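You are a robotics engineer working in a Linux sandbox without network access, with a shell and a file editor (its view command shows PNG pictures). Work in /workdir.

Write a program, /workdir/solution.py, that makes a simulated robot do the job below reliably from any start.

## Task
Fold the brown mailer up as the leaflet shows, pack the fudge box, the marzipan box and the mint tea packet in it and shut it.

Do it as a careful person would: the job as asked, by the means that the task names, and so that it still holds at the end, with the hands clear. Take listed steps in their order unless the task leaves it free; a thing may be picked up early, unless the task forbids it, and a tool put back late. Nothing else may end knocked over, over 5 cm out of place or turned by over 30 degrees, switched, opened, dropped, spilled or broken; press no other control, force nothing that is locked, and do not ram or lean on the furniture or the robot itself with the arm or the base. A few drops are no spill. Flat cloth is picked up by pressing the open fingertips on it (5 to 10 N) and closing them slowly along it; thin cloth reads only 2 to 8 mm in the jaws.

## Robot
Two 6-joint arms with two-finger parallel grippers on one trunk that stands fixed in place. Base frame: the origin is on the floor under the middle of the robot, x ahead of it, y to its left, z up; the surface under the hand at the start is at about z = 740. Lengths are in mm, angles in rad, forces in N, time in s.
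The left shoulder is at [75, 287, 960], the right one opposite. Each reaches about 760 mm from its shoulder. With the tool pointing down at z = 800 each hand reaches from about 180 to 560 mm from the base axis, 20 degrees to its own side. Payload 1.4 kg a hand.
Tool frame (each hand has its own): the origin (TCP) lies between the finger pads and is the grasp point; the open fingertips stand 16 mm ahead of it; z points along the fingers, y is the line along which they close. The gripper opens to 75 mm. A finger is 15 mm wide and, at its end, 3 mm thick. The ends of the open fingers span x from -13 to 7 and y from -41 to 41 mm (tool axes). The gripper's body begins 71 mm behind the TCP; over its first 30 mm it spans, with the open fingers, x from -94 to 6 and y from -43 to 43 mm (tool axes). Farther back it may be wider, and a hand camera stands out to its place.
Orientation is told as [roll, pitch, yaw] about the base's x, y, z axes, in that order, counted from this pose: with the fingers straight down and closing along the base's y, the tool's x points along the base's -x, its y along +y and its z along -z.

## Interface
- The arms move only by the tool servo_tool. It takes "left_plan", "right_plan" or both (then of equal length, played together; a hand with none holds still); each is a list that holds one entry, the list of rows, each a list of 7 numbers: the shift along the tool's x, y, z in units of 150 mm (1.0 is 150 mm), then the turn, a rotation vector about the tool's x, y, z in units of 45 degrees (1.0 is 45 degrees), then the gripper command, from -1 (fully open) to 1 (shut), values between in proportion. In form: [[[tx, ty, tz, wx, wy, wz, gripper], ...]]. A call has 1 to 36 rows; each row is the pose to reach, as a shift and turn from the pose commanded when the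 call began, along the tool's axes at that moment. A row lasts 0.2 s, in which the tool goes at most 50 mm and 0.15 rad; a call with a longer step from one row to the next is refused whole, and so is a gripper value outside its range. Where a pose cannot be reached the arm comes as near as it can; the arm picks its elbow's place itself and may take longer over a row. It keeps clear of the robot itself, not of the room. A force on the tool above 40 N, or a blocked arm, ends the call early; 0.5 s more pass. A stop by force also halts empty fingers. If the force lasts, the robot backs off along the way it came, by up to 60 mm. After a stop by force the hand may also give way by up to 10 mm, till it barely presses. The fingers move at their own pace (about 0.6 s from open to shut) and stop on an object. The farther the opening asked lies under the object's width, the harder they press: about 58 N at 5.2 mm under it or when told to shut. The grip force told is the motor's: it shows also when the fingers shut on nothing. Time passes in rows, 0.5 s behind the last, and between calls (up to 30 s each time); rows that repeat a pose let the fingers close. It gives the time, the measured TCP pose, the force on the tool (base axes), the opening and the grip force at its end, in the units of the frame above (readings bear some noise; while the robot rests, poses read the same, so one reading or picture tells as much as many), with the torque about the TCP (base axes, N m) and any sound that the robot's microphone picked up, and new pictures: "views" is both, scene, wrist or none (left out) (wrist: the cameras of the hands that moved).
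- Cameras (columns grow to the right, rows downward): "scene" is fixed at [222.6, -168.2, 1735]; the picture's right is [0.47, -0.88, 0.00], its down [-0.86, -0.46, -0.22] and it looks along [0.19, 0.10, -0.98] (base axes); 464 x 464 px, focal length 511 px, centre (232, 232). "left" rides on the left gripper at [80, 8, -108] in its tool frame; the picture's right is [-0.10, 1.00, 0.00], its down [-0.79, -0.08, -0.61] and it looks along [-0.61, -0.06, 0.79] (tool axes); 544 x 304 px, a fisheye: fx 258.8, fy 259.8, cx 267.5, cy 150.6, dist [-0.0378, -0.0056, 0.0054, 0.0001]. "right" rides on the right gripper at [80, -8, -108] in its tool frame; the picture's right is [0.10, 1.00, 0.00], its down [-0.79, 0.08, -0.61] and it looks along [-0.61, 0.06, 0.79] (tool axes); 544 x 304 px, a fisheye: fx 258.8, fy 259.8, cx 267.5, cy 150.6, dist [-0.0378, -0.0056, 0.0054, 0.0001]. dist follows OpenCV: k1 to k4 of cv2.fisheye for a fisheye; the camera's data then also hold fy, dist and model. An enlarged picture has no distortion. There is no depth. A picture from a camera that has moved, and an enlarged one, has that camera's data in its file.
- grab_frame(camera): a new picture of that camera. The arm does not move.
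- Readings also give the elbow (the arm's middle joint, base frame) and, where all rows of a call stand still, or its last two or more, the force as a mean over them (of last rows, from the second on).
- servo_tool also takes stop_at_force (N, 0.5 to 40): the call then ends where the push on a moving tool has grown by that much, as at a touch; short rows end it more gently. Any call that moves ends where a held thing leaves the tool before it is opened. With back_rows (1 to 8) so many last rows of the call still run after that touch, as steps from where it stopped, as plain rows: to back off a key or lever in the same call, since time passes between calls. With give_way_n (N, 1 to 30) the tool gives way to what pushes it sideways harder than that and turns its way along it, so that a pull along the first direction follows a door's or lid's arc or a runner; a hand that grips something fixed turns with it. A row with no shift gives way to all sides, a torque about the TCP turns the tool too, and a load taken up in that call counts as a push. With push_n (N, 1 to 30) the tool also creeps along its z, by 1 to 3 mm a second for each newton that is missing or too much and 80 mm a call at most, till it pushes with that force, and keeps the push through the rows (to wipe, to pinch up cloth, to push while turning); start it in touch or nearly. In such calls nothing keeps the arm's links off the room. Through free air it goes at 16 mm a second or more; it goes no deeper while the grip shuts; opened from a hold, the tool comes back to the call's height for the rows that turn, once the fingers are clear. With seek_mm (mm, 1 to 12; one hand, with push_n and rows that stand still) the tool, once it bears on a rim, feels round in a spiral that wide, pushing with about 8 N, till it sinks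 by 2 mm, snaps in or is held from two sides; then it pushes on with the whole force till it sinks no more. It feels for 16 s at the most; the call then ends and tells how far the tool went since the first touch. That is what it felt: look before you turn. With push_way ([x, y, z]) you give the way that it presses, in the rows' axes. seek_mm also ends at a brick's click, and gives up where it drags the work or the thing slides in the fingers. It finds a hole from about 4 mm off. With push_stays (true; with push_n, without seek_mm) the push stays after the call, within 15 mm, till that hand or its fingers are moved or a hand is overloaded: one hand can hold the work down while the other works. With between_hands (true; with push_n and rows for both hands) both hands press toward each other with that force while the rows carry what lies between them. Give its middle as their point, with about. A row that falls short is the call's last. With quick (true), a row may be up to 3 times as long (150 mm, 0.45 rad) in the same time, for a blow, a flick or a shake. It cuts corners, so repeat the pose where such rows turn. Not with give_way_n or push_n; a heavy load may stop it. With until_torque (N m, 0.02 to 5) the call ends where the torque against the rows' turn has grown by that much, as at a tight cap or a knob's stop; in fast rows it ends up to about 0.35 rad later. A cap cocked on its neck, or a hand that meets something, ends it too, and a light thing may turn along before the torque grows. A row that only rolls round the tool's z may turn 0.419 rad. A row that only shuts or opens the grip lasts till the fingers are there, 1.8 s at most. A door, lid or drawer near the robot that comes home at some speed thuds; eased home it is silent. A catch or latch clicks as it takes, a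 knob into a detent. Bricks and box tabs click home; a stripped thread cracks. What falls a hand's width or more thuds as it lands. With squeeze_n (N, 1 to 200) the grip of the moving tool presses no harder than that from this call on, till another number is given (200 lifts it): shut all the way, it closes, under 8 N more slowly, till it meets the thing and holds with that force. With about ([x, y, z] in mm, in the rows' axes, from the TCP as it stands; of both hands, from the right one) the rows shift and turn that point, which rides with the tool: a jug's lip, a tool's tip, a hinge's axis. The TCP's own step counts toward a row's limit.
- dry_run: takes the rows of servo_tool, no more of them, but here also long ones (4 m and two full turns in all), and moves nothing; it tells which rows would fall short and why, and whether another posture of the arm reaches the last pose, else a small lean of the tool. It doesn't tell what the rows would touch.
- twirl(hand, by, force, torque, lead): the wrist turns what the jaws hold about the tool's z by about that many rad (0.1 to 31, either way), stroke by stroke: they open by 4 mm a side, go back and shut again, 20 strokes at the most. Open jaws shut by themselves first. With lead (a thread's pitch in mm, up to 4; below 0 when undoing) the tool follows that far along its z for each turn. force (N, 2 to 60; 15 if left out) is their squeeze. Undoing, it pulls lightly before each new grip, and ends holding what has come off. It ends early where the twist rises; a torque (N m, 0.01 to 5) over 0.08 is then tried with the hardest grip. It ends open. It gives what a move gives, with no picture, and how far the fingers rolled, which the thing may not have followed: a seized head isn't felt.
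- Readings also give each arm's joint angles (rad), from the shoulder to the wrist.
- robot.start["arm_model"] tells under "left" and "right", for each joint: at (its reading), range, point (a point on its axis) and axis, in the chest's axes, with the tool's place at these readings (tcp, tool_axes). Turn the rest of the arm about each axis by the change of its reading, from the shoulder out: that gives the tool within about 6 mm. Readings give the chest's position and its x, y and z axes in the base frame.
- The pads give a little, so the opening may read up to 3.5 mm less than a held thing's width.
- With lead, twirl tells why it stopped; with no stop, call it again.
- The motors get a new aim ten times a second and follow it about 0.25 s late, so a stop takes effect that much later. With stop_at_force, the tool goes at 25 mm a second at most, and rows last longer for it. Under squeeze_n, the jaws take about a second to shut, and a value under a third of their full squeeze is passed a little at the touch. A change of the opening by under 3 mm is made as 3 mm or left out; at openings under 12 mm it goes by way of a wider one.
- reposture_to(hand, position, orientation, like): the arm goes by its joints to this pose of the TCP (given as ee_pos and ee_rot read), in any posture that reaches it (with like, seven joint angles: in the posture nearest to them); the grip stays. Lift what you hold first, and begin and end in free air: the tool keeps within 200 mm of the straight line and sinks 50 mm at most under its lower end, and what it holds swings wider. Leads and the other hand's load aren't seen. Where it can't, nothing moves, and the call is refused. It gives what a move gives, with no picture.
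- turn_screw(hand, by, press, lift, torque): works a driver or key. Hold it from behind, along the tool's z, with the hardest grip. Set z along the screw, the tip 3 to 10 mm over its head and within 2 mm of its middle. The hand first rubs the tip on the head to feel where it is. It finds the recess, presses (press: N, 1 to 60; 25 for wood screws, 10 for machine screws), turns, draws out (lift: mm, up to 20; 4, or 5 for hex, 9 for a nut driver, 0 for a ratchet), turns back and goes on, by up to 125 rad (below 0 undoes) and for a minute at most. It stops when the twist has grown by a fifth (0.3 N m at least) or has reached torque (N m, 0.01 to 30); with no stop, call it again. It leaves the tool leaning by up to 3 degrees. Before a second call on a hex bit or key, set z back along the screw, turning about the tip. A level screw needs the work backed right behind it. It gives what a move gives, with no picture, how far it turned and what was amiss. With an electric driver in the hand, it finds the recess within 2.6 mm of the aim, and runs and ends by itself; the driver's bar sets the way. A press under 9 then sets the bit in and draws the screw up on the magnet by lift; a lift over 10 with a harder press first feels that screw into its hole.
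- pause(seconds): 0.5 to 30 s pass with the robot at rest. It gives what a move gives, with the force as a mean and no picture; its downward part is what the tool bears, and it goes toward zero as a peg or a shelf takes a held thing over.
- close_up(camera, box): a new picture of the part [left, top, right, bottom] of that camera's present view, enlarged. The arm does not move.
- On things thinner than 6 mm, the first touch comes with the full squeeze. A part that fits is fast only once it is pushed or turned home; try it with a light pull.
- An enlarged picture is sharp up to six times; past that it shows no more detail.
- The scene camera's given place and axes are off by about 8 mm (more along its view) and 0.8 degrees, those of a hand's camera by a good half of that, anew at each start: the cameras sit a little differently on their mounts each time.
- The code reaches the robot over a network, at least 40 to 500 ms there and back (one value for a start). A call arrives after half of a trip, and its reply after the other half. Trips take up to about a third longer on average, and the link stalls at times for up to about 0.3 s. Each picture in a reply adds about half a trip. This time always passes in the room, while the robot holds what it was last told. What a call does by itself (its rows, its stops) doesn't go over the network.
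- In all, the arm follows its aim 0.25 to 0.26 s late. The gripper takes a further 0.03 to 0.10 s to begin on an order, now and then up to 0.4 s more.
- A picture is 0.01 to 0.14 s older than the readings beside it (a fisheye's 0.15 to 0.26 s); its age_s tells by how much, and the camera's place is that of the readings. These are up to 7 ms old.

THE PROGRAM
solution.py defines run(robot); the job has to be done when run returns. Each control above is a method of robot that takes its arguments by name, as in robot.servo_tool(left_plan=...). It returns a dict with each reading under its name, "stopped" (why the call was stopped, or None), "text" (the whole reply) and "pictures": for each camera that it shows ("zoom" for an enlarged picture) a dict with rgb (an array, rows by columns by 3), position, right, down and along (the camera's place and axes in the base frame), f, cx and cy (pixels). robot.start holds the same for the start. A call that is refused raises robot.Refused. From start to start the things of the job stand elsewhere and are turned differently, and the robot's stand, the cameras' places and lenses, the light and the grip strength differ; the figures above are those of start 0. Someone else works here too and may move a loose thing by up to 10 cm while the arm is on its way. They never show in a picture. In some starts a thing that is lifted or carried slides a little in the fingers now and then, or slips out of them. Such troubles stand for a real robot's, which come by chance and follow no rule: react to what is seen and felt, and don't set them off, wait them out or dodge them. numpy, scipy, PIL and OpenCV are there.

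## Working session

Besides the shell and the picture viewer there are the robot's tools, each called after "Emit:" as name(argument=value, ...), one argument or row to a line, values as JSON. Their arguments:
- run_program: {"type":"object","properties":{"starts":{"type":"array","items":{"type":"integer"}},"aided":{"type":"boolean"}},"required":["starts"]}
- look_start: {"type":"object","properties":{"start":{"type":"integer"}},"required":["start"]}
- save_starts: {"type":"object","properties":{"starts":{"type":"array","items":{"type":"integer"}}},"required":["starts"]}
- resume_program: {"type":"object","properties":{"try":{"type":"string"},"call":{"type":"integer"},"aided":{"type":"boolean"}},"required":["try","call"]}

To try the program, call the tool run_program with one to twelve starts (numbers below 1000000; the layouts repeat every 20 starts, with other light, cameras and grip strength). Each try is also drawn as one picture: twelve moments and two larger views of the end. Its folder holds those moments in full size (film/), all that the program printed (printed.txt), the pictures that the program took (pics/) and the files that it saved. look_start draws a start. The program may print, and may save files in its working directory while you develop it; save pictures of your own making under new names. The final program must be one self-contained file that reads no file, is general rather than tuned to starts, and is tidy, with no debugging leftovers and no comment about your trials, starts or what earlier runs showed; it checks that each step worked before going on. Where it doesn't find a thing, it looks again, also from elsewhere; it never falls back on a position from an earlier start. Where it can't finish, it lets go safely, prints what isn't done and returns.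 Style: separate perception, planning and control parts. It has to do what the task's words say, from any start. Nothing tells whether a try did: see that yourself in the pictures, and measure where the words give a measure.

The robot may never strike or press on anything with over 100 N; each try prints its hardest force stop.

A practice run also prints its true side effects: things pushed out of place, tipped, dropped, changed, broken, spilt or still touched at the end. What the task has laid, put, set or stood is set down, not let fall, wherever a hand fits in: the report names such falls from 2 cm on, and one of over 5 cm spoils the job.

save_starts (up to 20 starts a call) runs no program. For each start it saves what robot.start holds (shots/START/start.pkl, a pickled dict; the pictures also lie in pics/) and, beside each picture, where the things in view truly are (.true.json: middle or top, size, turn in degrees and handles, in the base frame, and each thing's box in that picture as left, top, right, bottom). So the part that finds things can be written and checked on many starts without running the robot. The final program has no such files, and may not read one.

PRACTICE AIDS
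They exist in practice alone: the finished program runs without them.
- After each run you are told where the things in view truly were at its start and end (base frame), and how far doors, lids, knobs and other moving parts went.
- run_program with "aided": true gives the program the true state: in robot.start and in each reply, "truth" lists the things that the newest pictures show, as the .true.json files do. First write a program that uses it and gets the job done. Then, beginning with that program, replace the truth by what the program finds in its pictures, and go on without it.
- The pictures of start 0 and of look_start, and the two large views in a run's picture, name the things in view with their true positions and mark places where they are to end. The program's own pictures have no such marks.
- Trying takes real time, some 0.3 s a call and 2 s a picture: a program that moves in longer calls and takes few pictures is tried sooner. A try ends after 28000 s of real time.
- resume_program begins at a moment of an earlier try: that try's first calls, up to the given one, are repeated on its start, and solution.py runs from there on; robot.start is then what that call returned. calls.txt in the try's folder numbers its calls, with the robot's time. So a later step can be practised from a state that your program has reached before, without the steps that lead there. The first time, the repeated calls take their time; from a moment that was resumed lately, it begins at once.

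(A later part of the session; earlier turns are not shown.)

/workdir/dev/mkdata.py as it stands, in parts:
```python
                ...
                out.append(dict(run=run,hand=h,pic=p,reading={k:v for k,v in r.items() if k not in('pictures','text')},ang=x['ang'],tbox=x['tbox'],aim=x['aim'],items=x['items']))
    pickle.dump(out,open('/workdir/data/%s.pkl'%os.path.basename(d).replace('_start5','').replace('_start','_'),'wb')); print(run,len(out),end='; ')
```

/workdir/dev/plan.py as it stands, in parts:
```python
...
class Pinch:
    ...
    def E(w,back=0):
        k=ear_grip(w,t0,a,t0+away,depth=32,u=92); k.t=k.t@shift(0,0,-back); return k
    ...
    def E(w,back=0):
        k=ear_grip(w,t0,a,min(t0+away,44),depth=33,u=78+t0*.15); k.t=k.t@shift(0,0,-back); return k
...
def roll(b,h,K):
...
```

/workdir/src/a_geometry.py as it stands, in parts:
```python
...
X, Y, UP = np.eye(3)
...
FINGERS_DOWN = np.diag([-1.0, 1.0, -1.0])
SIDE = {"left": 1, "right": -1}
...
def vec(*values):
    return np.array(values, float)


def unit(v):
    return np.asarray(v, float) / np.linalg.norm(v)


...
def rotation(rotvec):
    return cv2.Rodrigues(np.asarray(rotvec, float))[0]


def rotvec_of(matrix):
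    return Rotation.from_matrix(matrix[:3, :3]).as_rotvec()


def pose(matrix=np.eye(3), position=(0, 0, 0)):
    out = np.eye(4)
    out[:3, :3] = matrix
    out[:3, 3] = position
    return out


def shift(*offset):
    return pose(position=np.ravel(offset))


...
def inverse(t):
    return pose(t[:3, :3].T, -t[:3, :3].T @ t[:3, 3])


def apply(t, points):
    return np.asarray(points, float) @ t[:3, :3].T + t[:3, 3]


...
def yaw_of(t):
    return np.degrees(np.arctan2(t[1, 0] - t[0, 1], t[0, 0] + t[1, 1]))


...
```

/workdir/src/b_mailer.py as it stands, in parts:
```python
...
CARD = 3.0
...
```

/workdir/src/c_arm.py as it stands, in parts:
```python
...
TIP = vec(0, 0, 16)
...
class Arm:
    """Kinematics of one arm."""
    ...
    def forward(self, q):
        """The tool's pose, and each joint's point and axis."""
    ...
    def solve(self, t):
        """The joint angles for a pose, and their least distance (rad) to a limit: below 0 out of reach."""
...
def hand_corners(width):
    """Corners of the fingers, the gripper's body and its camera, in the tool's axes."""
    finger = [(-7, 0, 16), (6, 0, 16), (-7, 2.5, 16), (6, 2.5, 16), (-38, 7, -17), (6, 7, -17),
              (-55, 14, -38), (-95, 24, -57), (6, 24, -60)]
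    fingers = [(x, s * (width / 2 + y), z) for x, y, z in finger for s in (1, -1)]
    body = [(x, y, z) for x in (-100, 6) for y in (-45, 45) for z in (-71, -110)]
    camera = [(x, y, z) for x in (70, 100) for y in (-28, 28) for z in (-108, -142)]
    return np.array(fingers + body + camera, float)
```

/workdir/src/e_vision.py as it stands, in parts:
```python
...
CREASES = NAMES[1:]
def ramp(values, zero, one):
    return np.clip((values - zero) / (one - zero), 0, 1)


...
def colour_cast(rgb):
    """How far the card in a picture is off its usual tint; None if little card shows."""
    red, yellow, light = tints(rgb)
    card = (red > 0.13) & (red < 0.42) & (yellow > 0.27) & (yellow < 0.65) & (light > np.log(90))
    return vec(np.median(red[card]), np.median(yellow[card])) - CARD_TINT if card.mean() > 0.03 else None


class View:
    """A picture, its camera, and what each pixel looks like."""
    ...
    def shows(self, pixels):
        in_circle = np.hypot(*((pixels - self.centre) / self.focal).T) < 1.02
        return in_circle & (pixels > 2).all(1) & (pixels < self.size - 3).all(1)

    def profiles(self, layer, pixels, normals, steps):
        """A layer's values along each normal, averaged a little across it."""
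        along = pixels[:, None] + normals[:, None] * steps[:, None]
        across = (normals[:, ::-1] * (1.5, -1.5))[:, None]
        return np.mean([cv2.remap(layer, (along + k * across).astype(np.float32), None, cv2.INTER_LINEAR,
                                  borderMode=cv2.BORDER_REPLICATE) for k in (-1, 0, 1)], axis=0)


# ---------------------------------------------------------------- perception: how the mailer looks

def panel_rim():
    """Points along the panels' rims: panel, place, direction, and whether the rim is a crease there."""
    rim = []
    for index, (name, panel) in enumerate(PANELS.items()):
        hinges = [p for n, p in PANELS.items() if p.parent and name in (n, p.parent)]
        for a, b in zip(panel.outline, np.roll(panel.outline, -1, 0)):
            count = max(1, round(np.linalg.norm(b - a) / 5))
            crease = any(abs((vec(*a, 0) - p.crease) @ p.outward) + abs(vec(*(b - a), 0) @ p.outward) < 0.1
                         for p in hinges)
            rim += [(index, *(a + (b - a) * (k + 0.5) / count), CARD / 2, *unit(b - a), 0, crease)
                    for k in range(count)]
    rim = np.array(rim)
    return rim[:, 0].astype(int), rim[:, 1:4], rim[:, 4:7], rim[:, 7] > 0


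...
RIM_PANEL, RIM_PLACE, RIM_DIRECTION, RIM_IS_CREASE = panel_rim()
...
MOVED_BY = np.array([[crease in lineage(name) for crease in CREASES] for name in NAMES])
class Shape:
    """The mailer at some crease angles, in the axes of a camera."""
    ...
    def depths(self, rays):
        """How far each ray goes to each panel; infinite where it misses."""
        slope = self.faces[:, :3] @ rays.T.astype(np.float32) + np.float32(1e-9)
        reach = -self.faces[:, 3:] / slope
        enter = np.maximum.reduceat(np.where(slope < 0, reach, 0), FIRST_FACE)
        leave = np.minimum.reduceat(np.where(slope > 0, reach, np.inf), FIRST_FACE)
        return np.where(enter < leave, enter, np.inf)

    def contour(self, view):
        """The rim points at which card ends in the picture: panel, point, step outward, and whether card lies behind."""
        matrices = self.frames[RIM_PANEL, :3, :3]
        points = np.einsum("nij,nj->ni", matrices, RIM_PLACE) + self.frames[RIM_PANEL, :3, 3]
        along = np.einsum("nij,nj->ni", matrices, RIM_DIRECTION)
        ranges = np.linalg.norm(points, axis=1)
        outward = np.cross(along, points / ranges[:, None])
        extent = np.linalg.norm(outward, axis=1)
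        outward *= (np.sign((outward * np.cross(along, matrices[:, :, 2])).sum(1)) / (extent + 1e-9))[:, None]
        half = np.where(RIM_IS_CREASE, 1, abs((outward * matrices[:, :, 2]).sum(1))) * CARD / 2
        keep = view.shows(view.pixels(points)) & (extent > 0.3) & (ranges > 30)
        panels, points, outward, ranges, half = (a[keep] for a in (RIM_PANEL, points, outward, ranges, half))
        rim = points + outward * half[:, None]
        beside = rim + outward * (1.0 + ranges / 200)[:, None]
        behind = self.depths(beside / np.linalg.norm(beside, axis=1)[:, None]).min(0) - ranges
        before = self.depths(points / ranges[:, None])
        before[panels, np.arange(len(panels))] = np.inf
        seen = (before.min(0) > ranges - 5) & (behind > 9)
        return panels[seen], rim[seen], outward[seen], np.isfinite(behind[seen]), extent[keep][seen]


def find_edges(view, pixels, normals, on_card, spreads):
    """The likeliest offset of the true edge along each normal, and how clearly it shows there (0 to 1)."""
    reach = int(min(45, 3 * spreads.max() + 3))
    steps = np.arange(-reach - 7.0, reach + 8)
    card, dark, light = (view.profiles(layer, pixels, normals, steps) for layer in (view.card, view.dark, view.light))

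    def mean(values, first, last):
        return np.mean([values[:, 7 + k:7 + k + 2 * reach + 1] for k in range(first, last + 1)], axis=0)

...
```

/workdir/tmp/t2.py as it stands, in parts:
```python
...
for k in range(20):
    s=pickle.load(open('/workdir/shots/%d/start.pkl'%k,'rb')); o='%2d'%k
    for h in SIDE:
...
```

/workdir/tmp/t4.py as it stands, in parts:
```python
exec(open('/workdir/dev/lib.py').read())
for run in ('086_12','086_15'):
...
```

View /workdir/tmp/a.png

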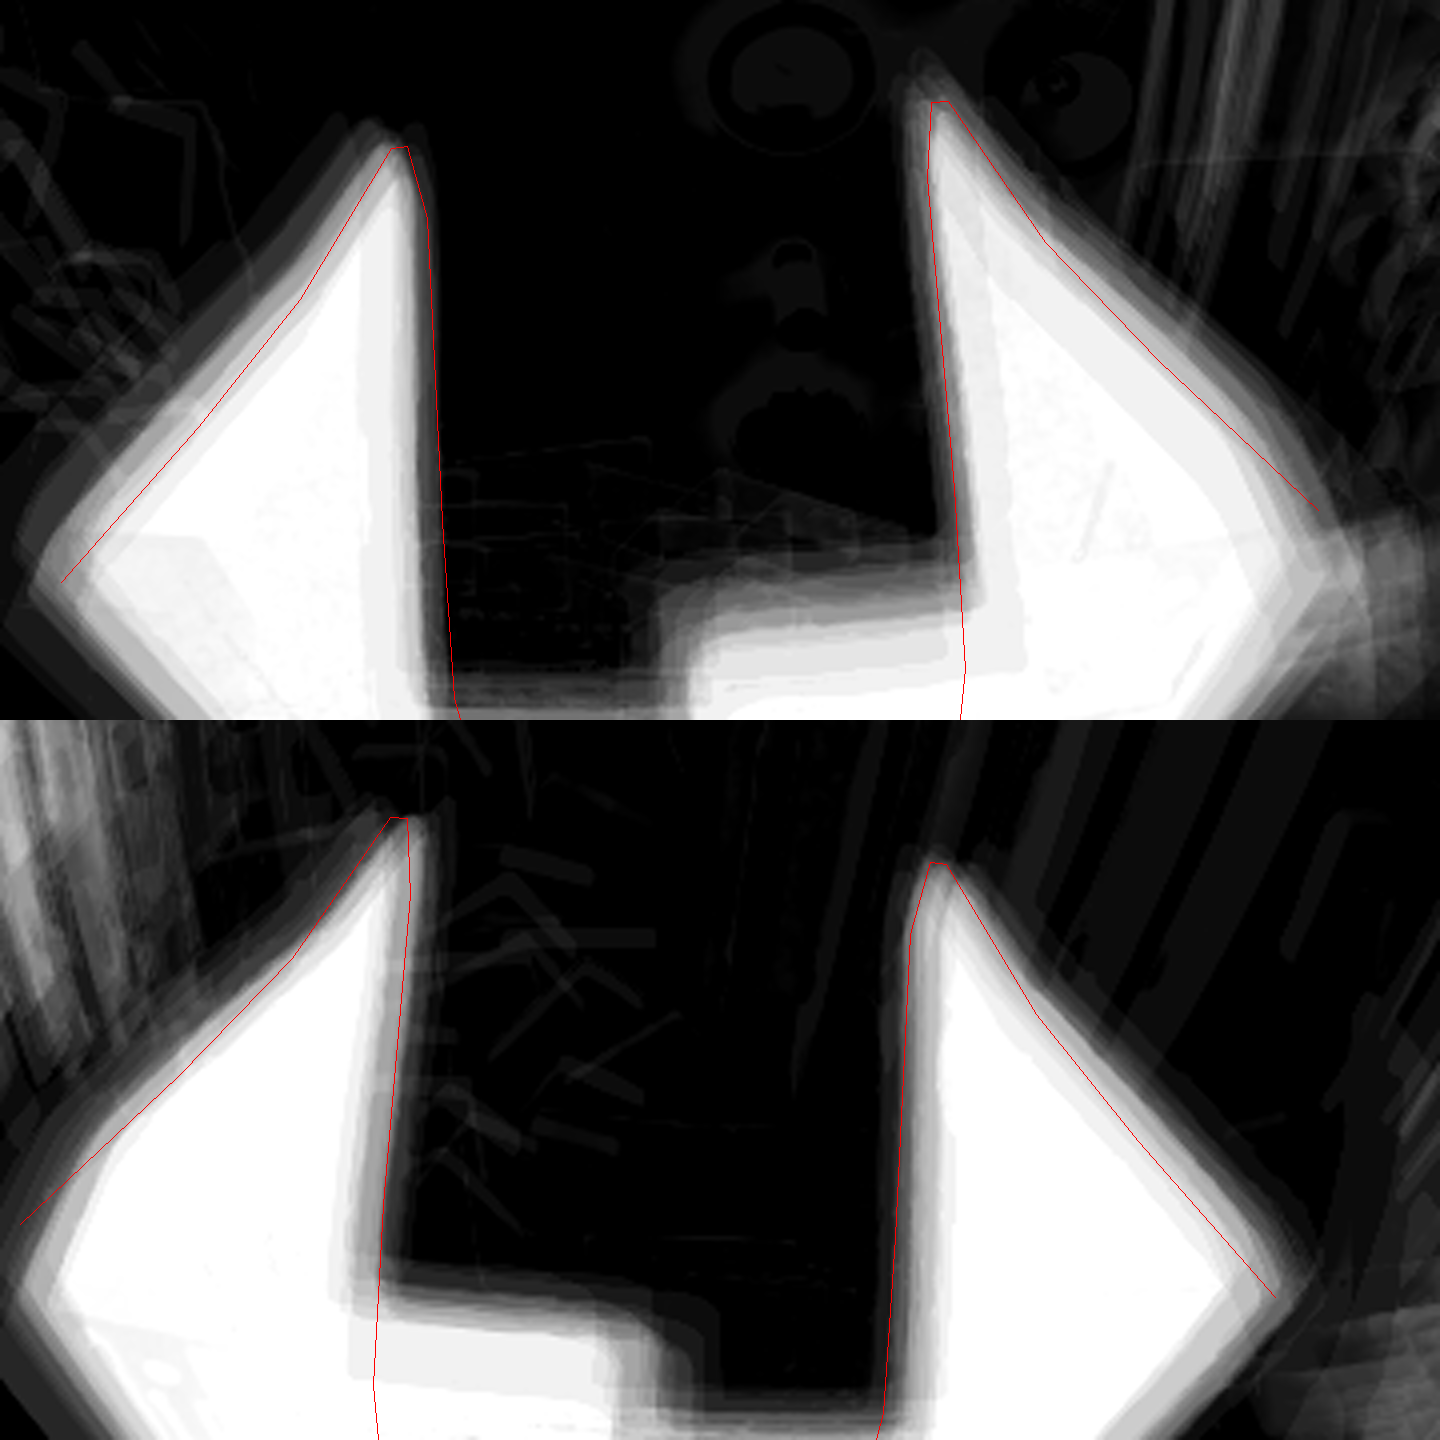

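```bash
cd /workdir; python3 - <<'P'
s=open('src/e_vision.py').read()
a=s.index('# ---------------------------------------------------------------- perception: how the mailer looks')
b=s.index('def find_edges(')
head,mail=s[:a],s[a:b]
fit='''# ---------------------------------------------------------------- perception: fitting outlines to pictures

def twist(x, about=(0, 0, 0)):
    """The motion of a shift x[:3] and a turn x[3:] about a point."""
    matrix = rotation(np.radians(x[3:6]))
    return pose(matrix, x[:3] + about - matrix @ about)


def rigid_slopes(points, outward, frame):
    """How far points go outward for each unit of a twist in a frame's own axes."""
    matrix = frame[:3, :3]
    return np.hstack([outward @ matrix, np.radians(np.cross(points - frame[:3, 3], outward) @ matrix)])


class Outline:
    """Points of a model's outline in a camera's axes, and how they go outward with each parameter."""

    def __init__(self, points, outward, slopes, lengths, before_itself=None):
        self.points, self.outward, self.slopes, self.lengths = points, outward, slopes, lengths
        self.before_itself = np.zeros(len(points), bool) if before_itself is None else before_itself


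class Looks:
    """What tells a thing in a view: its own pixels, those that may hide it, and the layers that change at its edge."""

    def __init__(self, view, own, cover, layers):
        self.view, self.own, self.cover, self.layers = view, own, cover, layers

    def edges(self, pixels, normals, before_itself, spreads):
        """The likeliest offset of the edge along each normal, its clearness (0 to 1), and whether it is covered."""
        reach = int(min(45, 3 * spreads.max() + 3))
        steps = np.arange(-reach - 7.0, reach + 8)
        own, cover, light = (self.view.profiles(layer, pixels, normals, steps)
                             for layer in (self.own, self.cover, self.view.light))

        def mean(values, first, last):
            return np.mean([values[:, 7 + k:8 + k + 2 * reach] for k in range(first, last + 1)], axis=0)

        ground = np.clip(1 - own - cover, 0, 1)
        to_ground = (0.5 * (mean(ground, 1, 1) - mean(ground, -1, -1) + mean(ground, 1, 3) - mean(ground, -3, -1))
                     * ramp(mean(own, -7, -2), 0.15, 0.6))
        to_itself = (np.tanh(abs(mean(light, 1, 2) - mean(light, -2, -1)) / 0.25)
                     * ramp(mean(own, -7, -1), 0.3, 0.7) * ramp(mean(own, 2, 6), 0.5, 0.9))
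        strength = np.where(before_itself[:, None], to_itself, to_ground)
        offsets = steps[7:-7]
        peaks = (strength >= np.roll(strength, 1, 1)) & (strength >= np.roll(strength, -1, 1))
        best = (peaks * strength / (1 + (offsets / (1.5 * spreads[:, None])) ** 2)).argmax(1)
        found = offsets[best] + ~before_itself * self.halfway(pixels + normals * offsets[best][:, None], normals)
        covered = np.maximum(mean(cover, -6, -3), mean(cover, 2, 5))[:, reach] > 0.5
        return found, ramp(strength[np.arange(len(best)), best], 0.15, 0.6), covered

    def halfway(self, pixels, normals):
        """How far along each normal the colour is half way from the inner to the outer one."""
        colours = np.dstack([self.view.profiles(layer, pixels, normals, np.arange(-5.0, 6)) for layer in self.layers])
        inner = colours[:, :3].mean(1)
        change = colours[:, -3:].mean(1) - inner
        part = np.einsum("nkc,nc->nk", colours[:, 2:-2] - inner[:, None], change)
        return np.clip(3.5 - np.clip(part / ((change ** 2).sum(1)[:, None] + 1e-4), 0, 1).sum(1), -1.5, 1.5)


class Fit:
    """The parameters that lay a model's outline on the edges in a picture, near a Gaussian prior about zero."""

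    def __init__(self, looks, model, prior, first=None, rounds=9, search=1.0):
        view, firmness = looks.view, np.linalg.inv(prior)
        self.x = np.zeros(len(prior)) if first is None else first.copy()
        self.covariance, self.share, self.support = prior, 0.0, 0.0
        for index in range(rounds):
            outline = model(self.x)
            if len(outline.points) < 5:
                return
            pixels = view.pixels(outline.points)
            normals = (view.pixels(outline.points + 0.1 * outline.outward) - pixels) * 10
            scale = np.linalg.norm(normals, axis=1)
            normals /= scale[:, None]
            slopes = outline.slopes * scale[:, None]
            doubt = np.sqrt(((slopes @ prior) * slopes).sum(1)) * search * 0.55 ** index
            spreads = np.hypot(doubt, 1 + 0.3 * scale)
            offsets, clear, covered = looks.edges(pixels, normals, outline.before_itself, spreads)
            worth = np.minimum(1, scale * outline.lengths / 10) * np.where(outline.before_itself, 0.4, 1)
            step = np.zeros(len(prior))
            for _ in range(3):
                weights = worth * clear / (1 + ((offsets - slopes @ step) / spreads) ** 2) ** 2 / (1.5 * spreads) ** 2
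                normal = slopes.T * weights @ slopes + firmness
                step = np.linalg.solve(normal, slopes.T * weights @ offsets - firmness @ self.x)
            self.x = self.x + step
        self.covariance = np.linalg.inv(normal)
        self.outline, self.pixels = outline, pixels
        self.worth = worth * ~covered
        self.agrees = (clear > 0.3) & (abs(offsets - slopes @ step) < 1.5 * spreads)
        self.support = self.worth @ self.agrees
        self.share = self.support / (self.worth.sum() + 1)
        self.surprise = self.x @ firmness @ self.x


def polyline(corners, spacing):
    """Points along a line through corners, and its direction at each."""
    points, directions = [], []
    for a, b in zip(corners, corners[1:]):
        count = max(1, round(np.linalg.norm(b - a) / spacing))
        points += [a + (b - a) * (k + 0.5) / count for k in range(count)]
        directions += [unit(b - a)] * count
    return np.array(points), np.array(directions)


def across(points, directions):
    """Unit vectors at right angles to lines and to the rays that see them, and how unshortened the lines show."""
    normals = np.cross(directions, points / np.linalg.norm(points, axis=1)[:, None])
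    extent = np.linalg.norm(normals, axis=1) + 1e-9
    return normals / extent[:, None], extent


FINGER_OUTLINE = np.array([(6, 13.2, -36), (6, 7, -17), (6, 2.5, 16), (6, 0, 16), (-7, 0, 16), (-45, 0, -25)], float)


def find_mount(view, tool, width):
    """Where the camera truly sits in the tool's axes, told by the outline of the open fingers; None if unclear."""
    nominal = inverse(view.pose) @ tool
    sides = [(s, *polyline((FINGER_OUTLINE + width / 2 * Y) * (1, s, 1), 1.5)) for s in (1, -1)]
    places = np.vstack([points for _, points, _ in sides])
    directions = np.vstack([s * along for s, _, along in sides])

    def model(x):
        frame = nominal @ twist(x)
        points = apply(frame, places)
        outward, extent = across(points, directions @ frame[:3, :3].T)
        return Outline(points, -outward, rigid_slopes(points, -outward, frame), 4 * extent)

    fit = Fit(Looks(view, view.dark, 0 * view.dark, [view.light]), model, np.diag(vec(5, 5, 5, 0.4, 0.4, 0.4) ** 2))
    return fit, inverse(nominal @ twist(fit.x)) if fit.share > 0.7 else None


'''
mail=mail.replace('''        for a, b in zip(panel.outline, np.roll(panel.outline, -1, 0)):
            count = max(1, round(np.linalg.norm(b - a) / 5))
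            crease = any(abs((vec(*a, 0) - p.crease) @ p.outward) + abs(vec(*(b - a), 0) @ p.outward) < 0.1
                         for p in hinges)
            rim += [(index, *(a + (b - a) * (k + 0.5) / count), CARD / 2, *unit(b - a), 0, crease)
                    for k in range(count)]
''','''        corners = [vec(*corner, CARD / 2) for corner in (*panel.outline, panel.outline[0])]
        for point, direction in zip(*polyline(corners, 5)):
            crease = any(abs((point - p.crease) @ p.outward) + abs(direction @ p.outward) < 0.1 for p in hinges)
            rim.append((index, *point, *direction, crease))
''')
a=mail.index('    def contour(')
mail=mail[:a]+'''    def outline(self, view):
        """Where card ends in the picture; the parameters are the base's twist and the crease angles."""
        matrices = self.frames[RIM_PANEL, :3, :3]
        points = np.einsum("nij,nj->ni", matrices, RIM_PLACE) + self.frames[RIM_PANEL, :3, 3]
        along = np.einsum("nij,nj->ni", matrices, RIM_DIRECTION)
        ranges = np.linalg.norm(points, axis=1)
        outward, extent = across(points, along)
        outward *= np.sign((outward * np.cross(along, matrices[:, :, 2])).sum(1))[:, None]
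        half = np.where(RIM_IS_CREASE, 1, abs((outward * matrices[:, :, 2]).sum(1))) * CARD / 2
        shown = np.flatnonzero(view.shows(view.pixels(points)) & (extent > 0.3) & (ranges > 30))
        rim = points + outward * half[:, None]
        beside = (rim + outward * (1.0 + ranges / 200)[:, None])[shown]
        behind = self.depths(beside / np.linalg.norm(beside, axis=1)[:, None]).min(0) - ranges[shown]
        before = self.depths(points[shown] / ranges[shown, None])
        before[RIM_PANEL[shown], np.arange(len(shown))] = np.inf
        clear = (before.min(0) > ranges[shown] - 5) & (behind > 9)
        rim, outward, panels, extent = (values[shown[clear]] for values in (rim, outward, RIM_PANEL, extent))
        swings = np.einsum("nkj,kj->nk", np.cross(rim[:, None] - self.pivots, outward[:, None]), self.axes)
        slopes = np.hstack([rigid_slopes(rim, outward, self.frames[0]), np.radians(swings) * MOVED_BY[panels]])
        return Outline(rim, outward, slopes, 5 * extent, np.isfinite(behind[clear]))
'''
open('src/e_vision.py','w').write(head+fit+mail)
P
cat > dev/vlib.py <<'P'
exec(open('/workdir/dev/lib.py').read())
import time
def load(run):
    D=pickle.load(open('/workdir/data/%s.pkl'%run,'rb'))
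    for d in D: d['pic']['rgb']=cv2.imdecode(d['pic'].pop('png'),1)
    return D
def rpose(r,h): return pose(Rotation.from_euler('xyz',r[h+'_ee_rot']).as_matrix()@FINGERS_DOWN,r[h+'_ee_pos'])
def overlay(view,fit,text='',sc=1.5):
    im=cv2.resize(view.rgb[...,::-1],None,fx=sc,fy=sc,interpolation=cv2.INTER_CUBIC if sc>1 else cv2.INTER_AREA)
    if fit is not None and hasattr(fit,'pixels'):
        for p,w,a,oc in zip(fit.pixels,fit.worth,fit.agrees,fit.outline.before_itself):
            col=(255,255,255) if w==0 else (0,0,255) if not a else (255,255,0) if oc else (255,0,0)
            cv2.circle(im,tuple(int(v) for v in ((p+.5)*sc-.5)*16),16,col,-1,cv2.LINE_AA,4)
    cv2.putText(im,text,(3,14),0,.45,(0,255,255),1,cv2.LINE_AA); return im
def sheet(ims,cols=2,f='/workdir/tmp/a.png'):
    while len(ims)%cols: ims.append(ims[0]*0)
    cv2.imwrite(f,np.vstack([np.hstack(ims[i:i+cols]) for i in range(0,len(ims),cols)]))
def shot(k): return pickle.load(open('/workdir/shots/%d/start.pkl'%k,'rb'))
P
cat > tmp/t6.py <<'P'
exec(open('/workdir/dev/vlib.py').read())
ims=[]; E=[]
for k in range(20):
    s=shot(k); o='%2d'%k
    for h in SIDE:
        c=colour_cast(s['pictures'][h]['rgb']); v=View(s['pictures'][h],(0,0) if c is None else c); T=rpose(s,h); f,m=find_mount(v,T,s[h+'_width'])
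        e=(inverse(inverse(v.pose)@T@twist(f.x))@inverse(inverse(T)@v.pose))[:3,3]; E.append(np.r_[e,f.x[3:]])
        o+=' | w%.0f %s %s %.2f'%(s[h+'_width'],e.round(1),f.x[3:].round(1),f.share)
        if k in (5,12,15): ims.append(overlay(v,f,str(k),3)[270:700,400:1250])
    print(o)
print(np.mean(E,0),np.std(E,0),np.sqrt(np.diag(f.covariance))); sheet(ims)
P
python3 tmp/t6.py
```

```text
 0 | w75 [1.4 1.  0.9] [ 0.  -0.1  0. ] 0.77 | w75 [-6.6  3.   3.5] [ 0.  -0.2 -0. ] 0.76
 1 | w75 [-3.3  3.5  3.3] [-0.1 -0.2  0.1] 0.80 | w75 [ 0.5  3.2 -3.7] [ 0.1 -0.1 -0. ] 0.77
 2 | w75 [-3.1  1.6 -1.3] [ 0.  -0.1 -0. ] 0.78 | w75 [-3.2 -5.1 -1.5] [ 0.  -0.1 -0. ] 0.82
 3 | w75 [-2.8  3.3 -5.9] [ 0.  -0.1 -0. ] 0.72 | w75 [-2.2 -4.   0.2] [-0.1 -0.1  0. ] 0.79
 4 | w75 [-0.6  3.8 -5.1] [ 0.1 -0.1 -0. ] 0.76 | w75 [-2.9 -0.5 -0.6] [ 0.  -0.1 -0. ] 0.74
 5 | w75 [-5.9  1.3  3.8] [-0.  -0.1  0. ] 0.68 | w75 [-3.8  4.4 -3.8] [-0.  -0.2  0. ] 0.79
 6 | w75 [-6.4  0.4  5.3] [-0.  -0.2  0. ] 0.74 | w75 [-2.2 -3.6  1.2] [-0.1 -0.1  0. ] 0.75
 7 | w75 [-6.5  1.   3.3] [-0.1 -0.2  0.1] 0.83 | w75 [ 3.5 -0.4 -7.2] [-0.1 -0.1  0. ] 0.81
 8 | w75 [-2.3  0.1  1.5] [ 0.  -0.1 -0. ] 0.74 | w75 [-1.9  2.4  0.7] [ 0.1 -0.1 -0. ] 0.74
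 9 | w75 [-7.5  3.3 -0.1] [ 0.1 -0.2 -0. ] 0.81 | w75 [-0.9 -1.2 -1.6] [-0.1 -0.1  0. ] 0.77
10 | w75 [-9.7  1.8  2.4] [ 0.1 -0.2 -0.1] 0.77 | w75 [-2.3  1.8 -0.1] [ 0.  -0.2 -0. ] 0.78
11 | w75 [-6.8  5.5 -3.3] [ 0.1 -0.2 -0. ] 0.78 | w75 [0.9 3.3 4.2] [ 0.1 -0.1 -0. ] 0.73
12 | w75 [-0.4 -1.  -2.4] [-0.  -0.1 -0. ] 0.73 | w75 [-1.9  0.4 -4.9] [-0.  -0.1  0. ] 0.75
13 | w75 [ 1.6  0.5 -0.3] [ 0.1 -0.1 -0. ] 0.72 | w75 [-6.  -3.   2.9] [-0.1 -0.1  0. ] 0.73
14 | w75 [-13.4   4.6   7.9] [ 0.1 -0.2 -0. ] 0.74 | w75 [-4.3 -0.9 -0. ] [ 0.  -0.1 -0. ] 0.79
15 | w75 [6.1 4.2 1.2] [ 0.1 -0.1 -0.1] 0.73 | w75 [-10.1   3.5   5.7] [ 0.  -0.1 -0. ] 0.68
16 | w75 [-5.  -1.4 -3.9] [ 0.  -0.2  0. ] 0.78 | w75 [-3.2 -1.1 -0.6] [-0.1 -0.1  0. ] 0.81
17 | w75 [ 1.3  3.8 -0.4] [-0.1 -0.1  0.1] 0.73 | w75 [-5.4 -6.  -3.1] [-0.1 -0.1  0.1] 0.71
18 | w75 [-11.5  -3.1  12.6] [ 0.  -0.2 -0. ] 0.69 | w75 [-1.6  0.1 -2.2] [-0.1 -0.1  0.1] 0.60
19 | w75 [-1.6 -0.7 -3. ] [ 0.1 -0.1 -0.1] 0.74 | w75 [-3.2 -1.7 -2.2] [-0.  -0.1 -0. ] 0.76
[-3.34  0.7   0.09  0.01 -0.14  0.  ] [3.9  2.8  3.87 0.07 0.02 0.04] [0.47 0.27 0.95 0.32 0.4  0.37]
```

View /workdir/tmp/a.png

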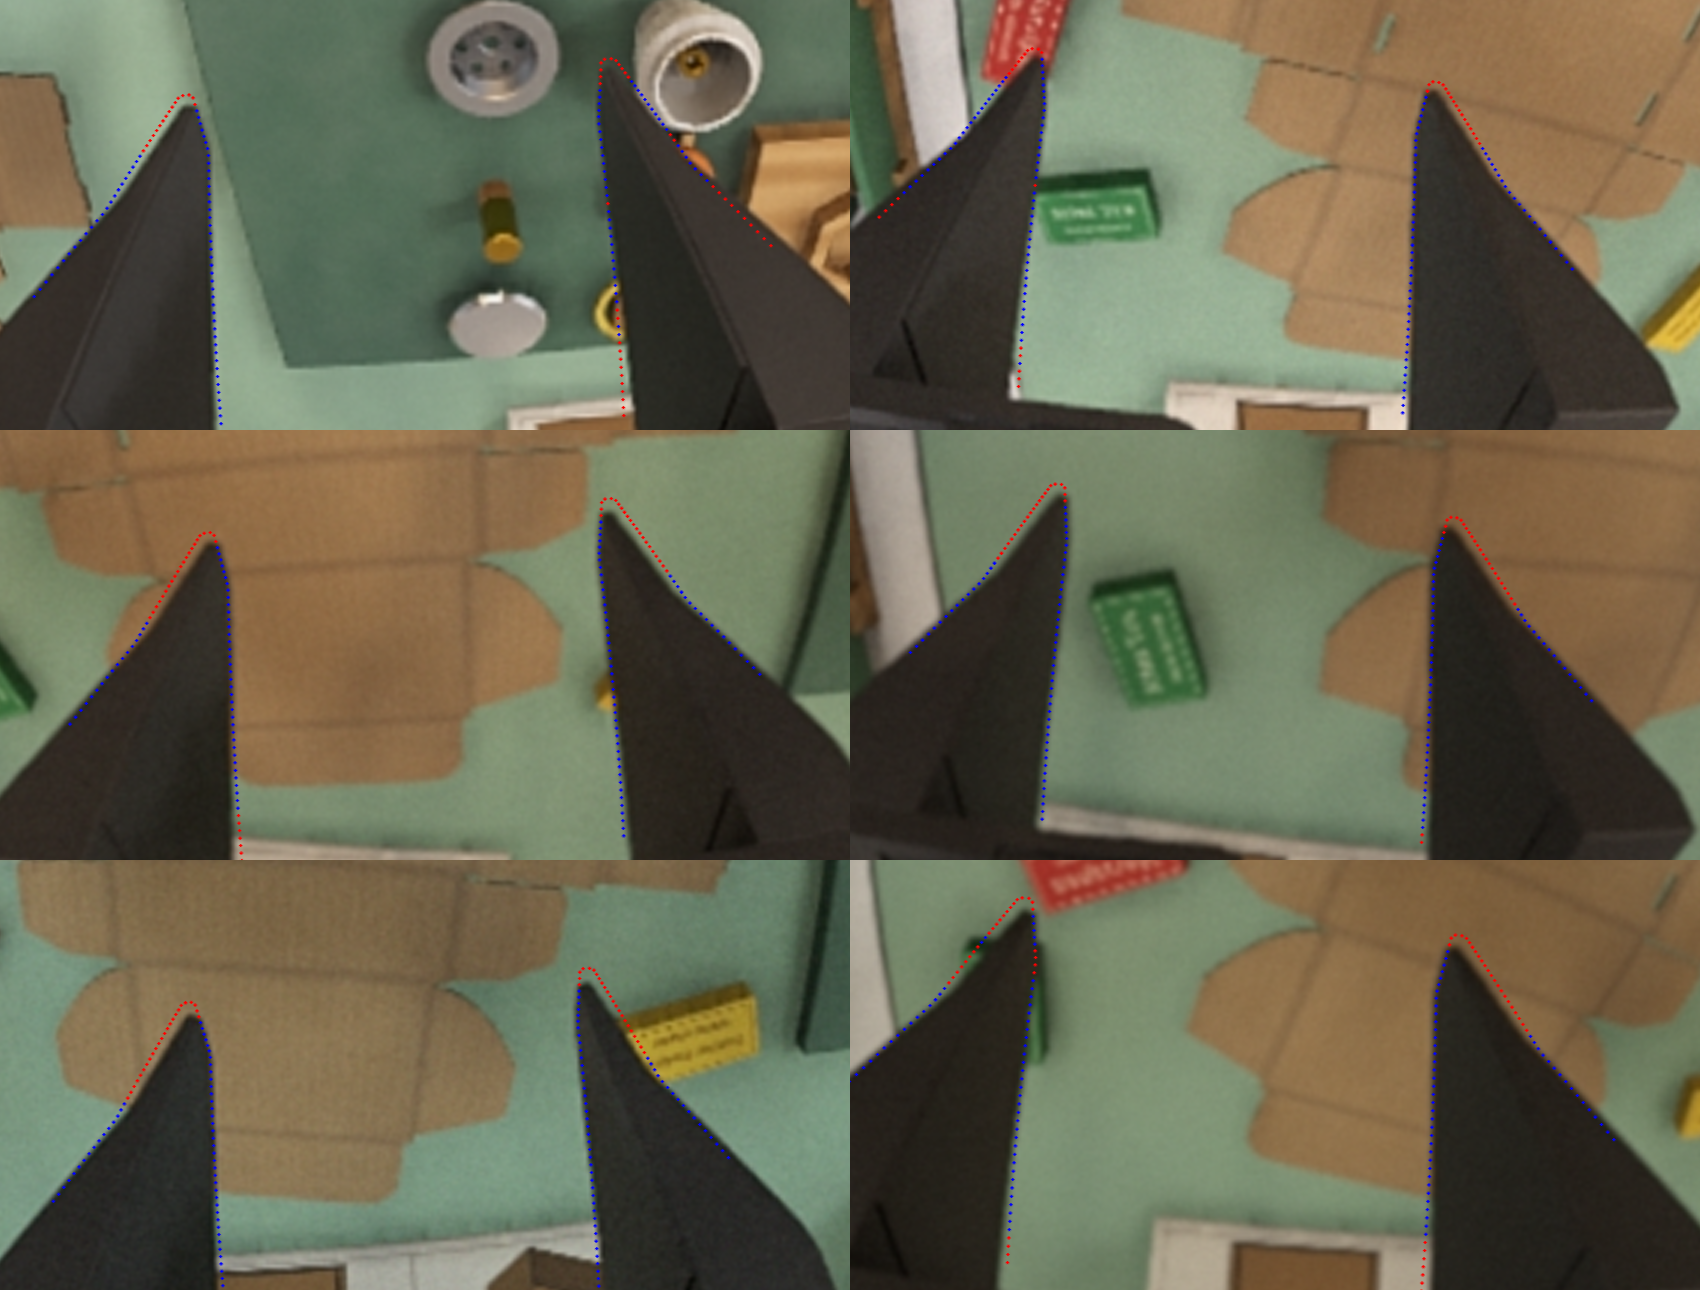

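```bash
cd /workdir; cat > tmp/t7.py <<'P'
exec(open('/workdir/dev/vlib.py').read())
V=[]
for k in range(20):
    s=shot(k)
    for h in SIDE:
        c=colour_cast(s['pictures'][h]['rgb']); V.append((View(s['pictures'][h],(0,0) if c is None else c),rpose(s,h)))
FINGER_OUTLINE=np.array([(6,13.2,-36),(6,9.5,-27),(6,6.5,-17),(6,4,-3),(6,2,14.5),(5.5,0,15),(-7,0,16),(-26,0,-4.5),(-45,0,-25)],float)
for it in range(6):
    F=[find_mount(v,T,75)[0] for v,T in V]; m=np.mean([f.x for f in F],0); m[3:]=0; R=[]
    for (v,T),f in zip(V,F):
        o=f.outline; px=v.pixels(o.points); n=(v.pixels(o.points+.1*o.outward)-px)*10; sc=np.linalg.norm(n,axis=1)
        off,cl,_=Looks(v,v.dark,0*v.dark,[v.light]).edges(px,n/sc[:,None],o.before_itself,np.full(len(px),3.))
        R.append(np.where(cl>.8,off/sc+o.slopes@m,np.nan))
    r=np.nanmedian(R,0); N=len(r)//2; r2=(r[:N]+r[N:])/2; asym=np.nanmean(np.abs(r[:N]-r[N:]))
    pl,al=polyline(FINGER_OUTLINE,1.5); out=(F[0].outline.outward@(inverse(V[0][0].pose)@V[0][1])[:3,:3])[:N]
    # free coordinates: y of outer corners, z of the tip, x of inner corners
    free=[(0,1),(1,1),(2,1),(3,1),(4,1),(4,2),(5,2),(6,0),(7,0),(8,0)]; A=np.zeros((N,len(free))); i=0
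    for j,(a,b) in enumerate(zip(FINGER_OUTLINE,FINGER_OUTLINE[1:])):
        c=max(1,round(np.linalg.norm(b-a)/1.5))
        for k in range(c):
            for col,(vi,ax) in enumerate(free):
                A[i,col]=out[i,ax]*((1-(k+.5)/c)*(vi==j)+(k+.5)/c*(vi==j+1))*(vi not in(6,7,8) or True)
            i+=1
    ok=np.isfinite(r2); d=np.linalg.solve(A[ok].T@A[ok]+.02*np.eye(len(free)),A[ok].T@r2[ok])
    print(m[:3],np.mean([f.share for f in F]).round(2),np.nanstd(r2).round(2),asym.round(2),d.round(1))
    for (vi,ax),x in zip(free,d): FINGER_OUTLINE[vi,ax]+=x
print(FINGER_OUTLINE.round(1).tolist())
for k in (12,15):
  for j in (0,1):
    v,T=V[2*k+j]; f,mt=find_mount(v,T,75); print(k,(mt@inverse(inverse(T)@v.pose))[:3,3],f.share)
print(np.sort([f.share for f in F])[:8])
P
python3 tmp/t7.py 2>&1 | grep -v Warn
```

```text
  r=np.nanmedian(R,0); N=len(r)//2; r2=(r[:N]+r[N:])/2; asym=np.nanmean(np.abs(r[:N]-r[N:]))
[ 3.6  -0.69  0.34] 0.87 1.6 1.28 [ 4.6  4.4  2.7  1.7  0.8  4.5 -1.   1.8  5.8 13.3]
[ 0.02 -0.69  1.95] 0.95 0.28 1.28 [ 0.5  1.   0.8  0.2  0.1 -1.6  3.4  0.  -1.9 -2.3]
[ 0.1  -0.69 -0.08] 0.98 0.11 1.16 [ 0.1 -0.   0.2  0.1 -0.  -0.2 -0.4 -0.4  0.4  0. ]
[ 0.02 -0.69  0.04] 0.98 0.09 1.15 [ 0.  -0.   0.   0.  -0.  -0.  -0.  -0.  -0.1 -0. ]
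[ 0.02 -0.69 -0.  ] 0.98 0.09 1.15 [ 0.  0.  0.  0.  0. -0. -0.  0.  0. -0.]
[ 0.02 -0.69  0.  ] 0.98 0.09 1.15 [ 0. -0.  0.  0.  0. -0.  0.  0.  0.  0.]
[[6.0, 18.5, -36.0], [6.0, 14.8, -27.0], [6.0, 10.3, -17.0], [6.0, 6.0, -3.0], [6.0, 2.9, 17.2], [5.5, 0.0, 17.0], [-5.5, 0.0, 16.0], [-21.8, 0.0, -4.5], [-34.1, 0.0, -25.0]]
12 [ 3.26 -0.87 -2.29] 0.9900284613635917
12 [ 1.87  0.32 -4.94] 0.9898200391309258
15 [10.12  4.34  1.62] 0.9900731843003968
15 [-6.67  3.45  5.65] 0.9683188781522681
[0.83 0.87 0.89 0.97 0.97 0.97 0.97 0.97]
```

```bash
cd /workdir; python3 - <<'P'
import re
s=open('src/e_vision.py').read()
s=re.sub(r'FINGER_OUTLINE = .*\n','''FINGER_OUTLINE = np.array([(6, 18.5, -36), (6, 14.8, -27), (6, 10.3, -17), (6, 6, -3), (6, 2.9, 16.3), (6, 0, 16.2),
                           (-5.5, 0, 16), (-21.8, 0, -4.5), (-34, 0, -25)])
''',s)
s=s.replace("    return fit, inverse(nominal @ twist(fit.x)) if fit.share > 0.7 else None","    return inverse(nominal @ twist(fit.x)) if fit.share > 0.92 else None")
open('src/e_vision.py','w').write(s)
s=open('src/c_arm.py').read()
a=s.index('    finger = [(-7, 0, 16)'); b=s.index('    fingers = [(x')
s=s[:a]+'''    finger = [(-6, 0, 16), (6, 0, 16), (-6, 3, 16), (6, 3, 16), (-30, 10, -17), (6, 10, -17),
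              (-55, 19, -38), (-95, 24, -57), (6, 24, -60)]
'''+s[b:]
open('src/c_arm.py','w').write(s)
P
cat > src/f_sight.py <<'P'


# ---------------------------------------------------------------- perception: tracking

ARM_DOUBT = vec(1.5, 1.5, 1.5, 2.2, 2.2, 2.5, 0.4, 0.4, 0.7, 0.5, 4, 4, 4)
ARM_SAG = vec(0, 0, 0, 0, 0, 0, 0, 0, 0.8, 1.4, 0, 0, 0)
PICTURE_DOUBT = vec(0.8, 0.8, 0.5, 0.25, 0.25, 0.25)
ARM_STATE = {"left": np.s_[0:13], "right": np.s_[13:26]}
BOX_STATE, ANGLE_STATE, NOISE_STATE = np.s_[26:32], np.s_[32:48], np.s_[48:54]
STATES = 48


class ArmError:
    """How a hand truly lies off its reading: joint offsets, joints that sag under its weight, and a shift."""

    def __init__(self, arm, hand):
        self.arm, self.values = arm, ARM_SAG.copy()
        self.middle = self.joint_slopes(pose(FINGERS_DOWN, (360, 80 * SIDE[hand], 800)))[0][:3]

    def joint_slopes(self, t):
        """The tool's twist about its TCP for each joint parameter, and each joint's turn for it."""
        _, points, axes = self.arm.forward(self.arm.solve(t)[0])
        levers = np.cross(axes, apply(t, (-20, 0, -110)) - points) @ -UP / 100
        turns = np.hstack([np.eye(6), np.diag(levers)[:, 1:5]])
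        return np.vstack([np.radians(np.cross(axes, t[:3, 3] - points)).T, axes.T]) @ turns, turns

    def slopes(self, t):
        slopes = self.joint_slopes(t)[0]
        slopes[:3] -= self.middle
        return np.hstack([slopes, np.eye(6, 3)])

    def true_pose(self, read):
        return twist(self.slopes(read) @ self.values, read[:3, 3]) @ read

    def read_pose(self, true):
        read = true
        for _ in range(2):
            read = read @ inverse(self.true_pose(read)) @ true
        return read


class Tracker:
    """What is known of the mailer's place, its creases and the arms' errors; refined by each picture."""

    def __init__(self, errors):
        self.errors = errors
        self.box, self.angles = np.eye(4), dict.fromkeys(CREASES, 0.0)
        self.covariance = np.diag(np.r_[ARM_DOUBT, ARM_DOUBT, np.ones(6), np.full(16, 0.2)] ** 2)

    def forget(self, indices, doubts):
        self.covariance[indices, :] = self.covariance[:, indices] = 0
        self.covariance[indices, indices] = np.square(doubts)

    def place(self, box, slide, yaw, tilt=0.15):
        """Expects the mailer at a pose, give or take a slide (mm), a turn and a tilt (degrees)."""
        self.box = box
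        self.forget(np.r_[BOX_STATE], (slide, slide, 0.1 + tilt, tilt, tilt, yaw))

    def expect(self, angles, doubt):
        self.angles.update(angles)
        self.forget([ANGLE_STATE.start + CREASES.index(name) for name in angles], doubt)

    def doubt(self, crease):
        index = ANGLE_STATE.start + CREASES.index(crease)
        return np.sqrt(self.covariance[index, index])

    def shape(self, camera, x=np.zeros(NOISE_STATE.stop)):
        angles = [self.angles[name] for name in CREASES] + x[ANGLE_STATE]
        return Shape(inverse(camera) @ self.box @ twist(x[BOX_STATE]), angles)

    def fit(self, shot, first=None, load=1.0, **options):
        """Lays the mailer on a hand's picture. A loaded hand lies farther off its reading."""
        view, arm_slopes = shot.view, self.errors[shot.hand].slopes(shot.read)
        tool = self.errors[shot.hand].true_pose(shot.read)

        def camera(x):
            return twist(arm_slopes @ x[ARM_STATE[shot.hand]] + x[NOISE_STATE], tool[:3, 3]) @ tool @ shot.mount

        def model(x):
            outline = self.shape(camera(x), x).outline(view)
            by_hand = -rigid_slopes(outline.points, outline.outward, inverse(camera(x)) @ shift(tool[:3, 3]))
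            slopes = np.hstack([np.zeros((len(by_hand), BOX_STATE.start)), outline.slopes, by_hand])
            slopes[:, ARM_STATE[shot.hand]] = by_hand @ arm_slopes
            outline.slopes = slopes
            return outline

        prior = np.diag(np.r_[np.zeros(STATES), (PICTURE_DOUBT * load) ** 2])
        prior[:STATES, :STATES] = self.covariance
        fit = Fit(Looks(view, view.card, view.dark, [view.red, view.yellow]), model, prior, first, **options)
        fit.camera = camera(fit.x)
        return fit

    def adopt(self, fit):
        for hand, error in self.errors.items():
            error.values = error.values + fit.x[ARM_STATE[hand]]
        self.box = self.box @ twist(fit.x[BOX_STATE])
        self.angles = {name: self.angles[name] + change for name, change in zip(CREASES, fit.x[ANGLE_STATE])}
        self.covariance = fit.covariance[:STATES, :STATES].copy()


class Shot:
    """A hand's picture, with the pose that the hand read and its camera's place on it."""

    def __init__(self, hand, view, read, mount):
        self.hand, self.view, self.read, self.mount = hand, view, read, mount
P
cat > tmp/t8.py <<'P'
exec(open('/workdir/dev/vlib.py').read())
for run in ('086_12','086_15'):
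    D=load(run); s=pickle.load(open('/workdir/runs/086_start%s/rec.pkl'%run[4:],'rb'))[0]
    E={h:ArmError(Arm(s,h),h) for h in SIDE}; T=Tracker(E); T.place(D[0]['tbox'],8,3)
    cast={h:colour_cast(s['pictures'][h]['rgb']) for h in SIDE}; mount={h:find_mount(View(s['pictures'][h],cast[h]),rpose(s,h),75) for h in SIDE}
    L=[d for d in D if d['hand']=='left']; R=[d for d in D if d['hand']=='right']; order=[0,20,8,14,25]; order+=[i for i in range(27) if i not in order]; I={h:[] for h in SIDE}
    for n,i in enumerate(order):
        for d in (L[i],R[i]):
            h=d['hand']; sh=Shot(h,View(d['pic'],cast[h]),rpose(d['reading'],h),mount[h]); t0=time.time(); pre=inverse(T.box)@E[h].true_pose(sh.read); f=T.fit(sh); T.adopt(f)
            post=inverse(T.box)@f.camera@inverse(mount[h]); e=np.r_[apply(post,TIP)-apply(pre,TIP),np.degrees(rotvec_of(post@inverse(pre)))]
            if n>=5: I[h].append(e)
            if n<5 or f.share<.85 or abs(e[:3]).max()>3: print(n,h[0],e.round(1),'share %.2f sup %d sur %.0f'%(f.share,f.support,f.surprise))
    for h in SIDE: print(h,'rms',np.sqrt(np.mean(np.square(I[h]),0)),E[h].values.round(1))
    print('box',T.box[:3,3]-D[0]['tbox'][:3,3],yaw_of(T.box)-yaw_of(D[0]['tbox']),time.time()-t0)
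P
python3 tmp/t8.py
```

```text
0 l [ 2.3 -5.4  2.7 -1.9  1.7  3.2] share 0.96 sup 49 sur 2
0 r [-10.8  10.9   1.3   2.4   1.5  -3.3] share 0.96 sup 28 sur 2
1 l [4.1 7.2 0.3 0.3 0.1 0.3] share 0.95 sup 56 sur 3
1 r [  0.8 -15.6   0.8  -1.    1.3   0.2] share 0.96 sup 52 sur 7
2 l [-1.8  2.7 -2.   0.5  0.3 -0.3] share 0.97 sup 54 sur 2
2 r [ 1.6 -0.9  0.8 -0.1 -0.3  0.1] share 0.99 sup 70 sur 1
3 l [-1.  -0.7 -0.8  0.   0.1  0. ] share 0.98 sup 59 sur 1
3 r [-1.1 -0.2 -0.5 -0.2  0.1 -0. ] share 0.97 sup 60 sur 1
4 l [ 3.1 -0.9  0.8 -0.3 -0.8 -0.1] share 0.93 sup 67 sur 12
4 r [-0.8 -3.6 -2.5 -0.4  0.3 -0.1] share 0.96 sup 39 sur 6
6 r [-0.5 -0.2 -0.2 -0.   0.1 -0.1] share 0.20 sup 6 sur 1
7 r [-0.5 -0.3 -0.2 -0.1  0.1 -0. ] share 0.24 sup 9 sur 1
15 r [ 1.1  0.6  0.4  0.3 -0.4 -0.1] share 0.82 sup 40 sur 5
23 r [-0.6 -0.3 -0.  -0.   0.2 -0. ] share 0.22 sup 16 sur 1
left rms [0.82 0.47 0.33 0.14 0.2  0.12] [ 0.1 -0.3  1.2  1.6 -0.7  3.4  0.2 -0.   1.2  1.5  0.6  8.5  0. ]
right rms [0.92 0.49 0.27 0.15 0.22 0.15] [-0.2  2.1  1.5  1.3 -1.7  1.5 -0.3  0.1  0.7  1.6  0.1 -8.4  1.1]
box [-1.79  0.88 -0.01] 0.12642064229852235 0.053321123123168945
0 l [ 3.7 -6.7  3.7 -3.1  2.   0.1] share 0.96 sup 53 sur 2
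0 r [-7.7  3.7  0.3  1.5  1.  -0.7] share 0.93 sup 26 sur 1
1 l [ 6.6  8.  -1.4  0.3  0.2  0.3] share 0.98 sup 69 sur 5
1 r [  6.9 -13.5  -0.4  -1.8   0.2   0.3] share 0.87 sup 52 sur 7
2 l [-3.   2.1 -1.7  0.1  0.2 -0.6] share 0.97 sup 54 sur 3
2 r [ 1.3  1.9  1.7  0.7 -0.4  0.2] share 0.94 sup 27 sur 1
3 l [ 0.8 -0.7  1.3 -0.6 -0.7 -0.3] share 0.98 sup 45 sur 6
3 r [-0.2 -0.3 -1.6  0.2  0.1  0.1] share 0.96 sup 51 sur 1
4 l [ 2.3 -1.7  0.5  0.1 -0.9 -0.2] share 0.99 sup 80 sur 11
4 r [-1.6 -2.7 -0.7 -0.3  0.4  0.1] share 0.95 sup 70 sur 11
10 l [-0.2  0.  -0.   0.   0.1 -0. ] share 0.07 sup 3 sur 0
left rms [1.08 0.53 0.39 0.16 0.31 0.18] [-0.1  0.   0.7  2.8 -1.2 -0.1  0.1 -0.   1.2  1.2  1.1  7.9 -0.2]
right rms [0.76 0.64 0.34 0.26 0.16 0.12] [-0.3  1.6  0.8  1.1 -0.9 -0.5 -0.2 -0.1  0.6  1.2 -0.6 -7.7 -1.6]
box [-2.34 -1.64  0.01] 0.2794689100706531 0.053017616271972656
```

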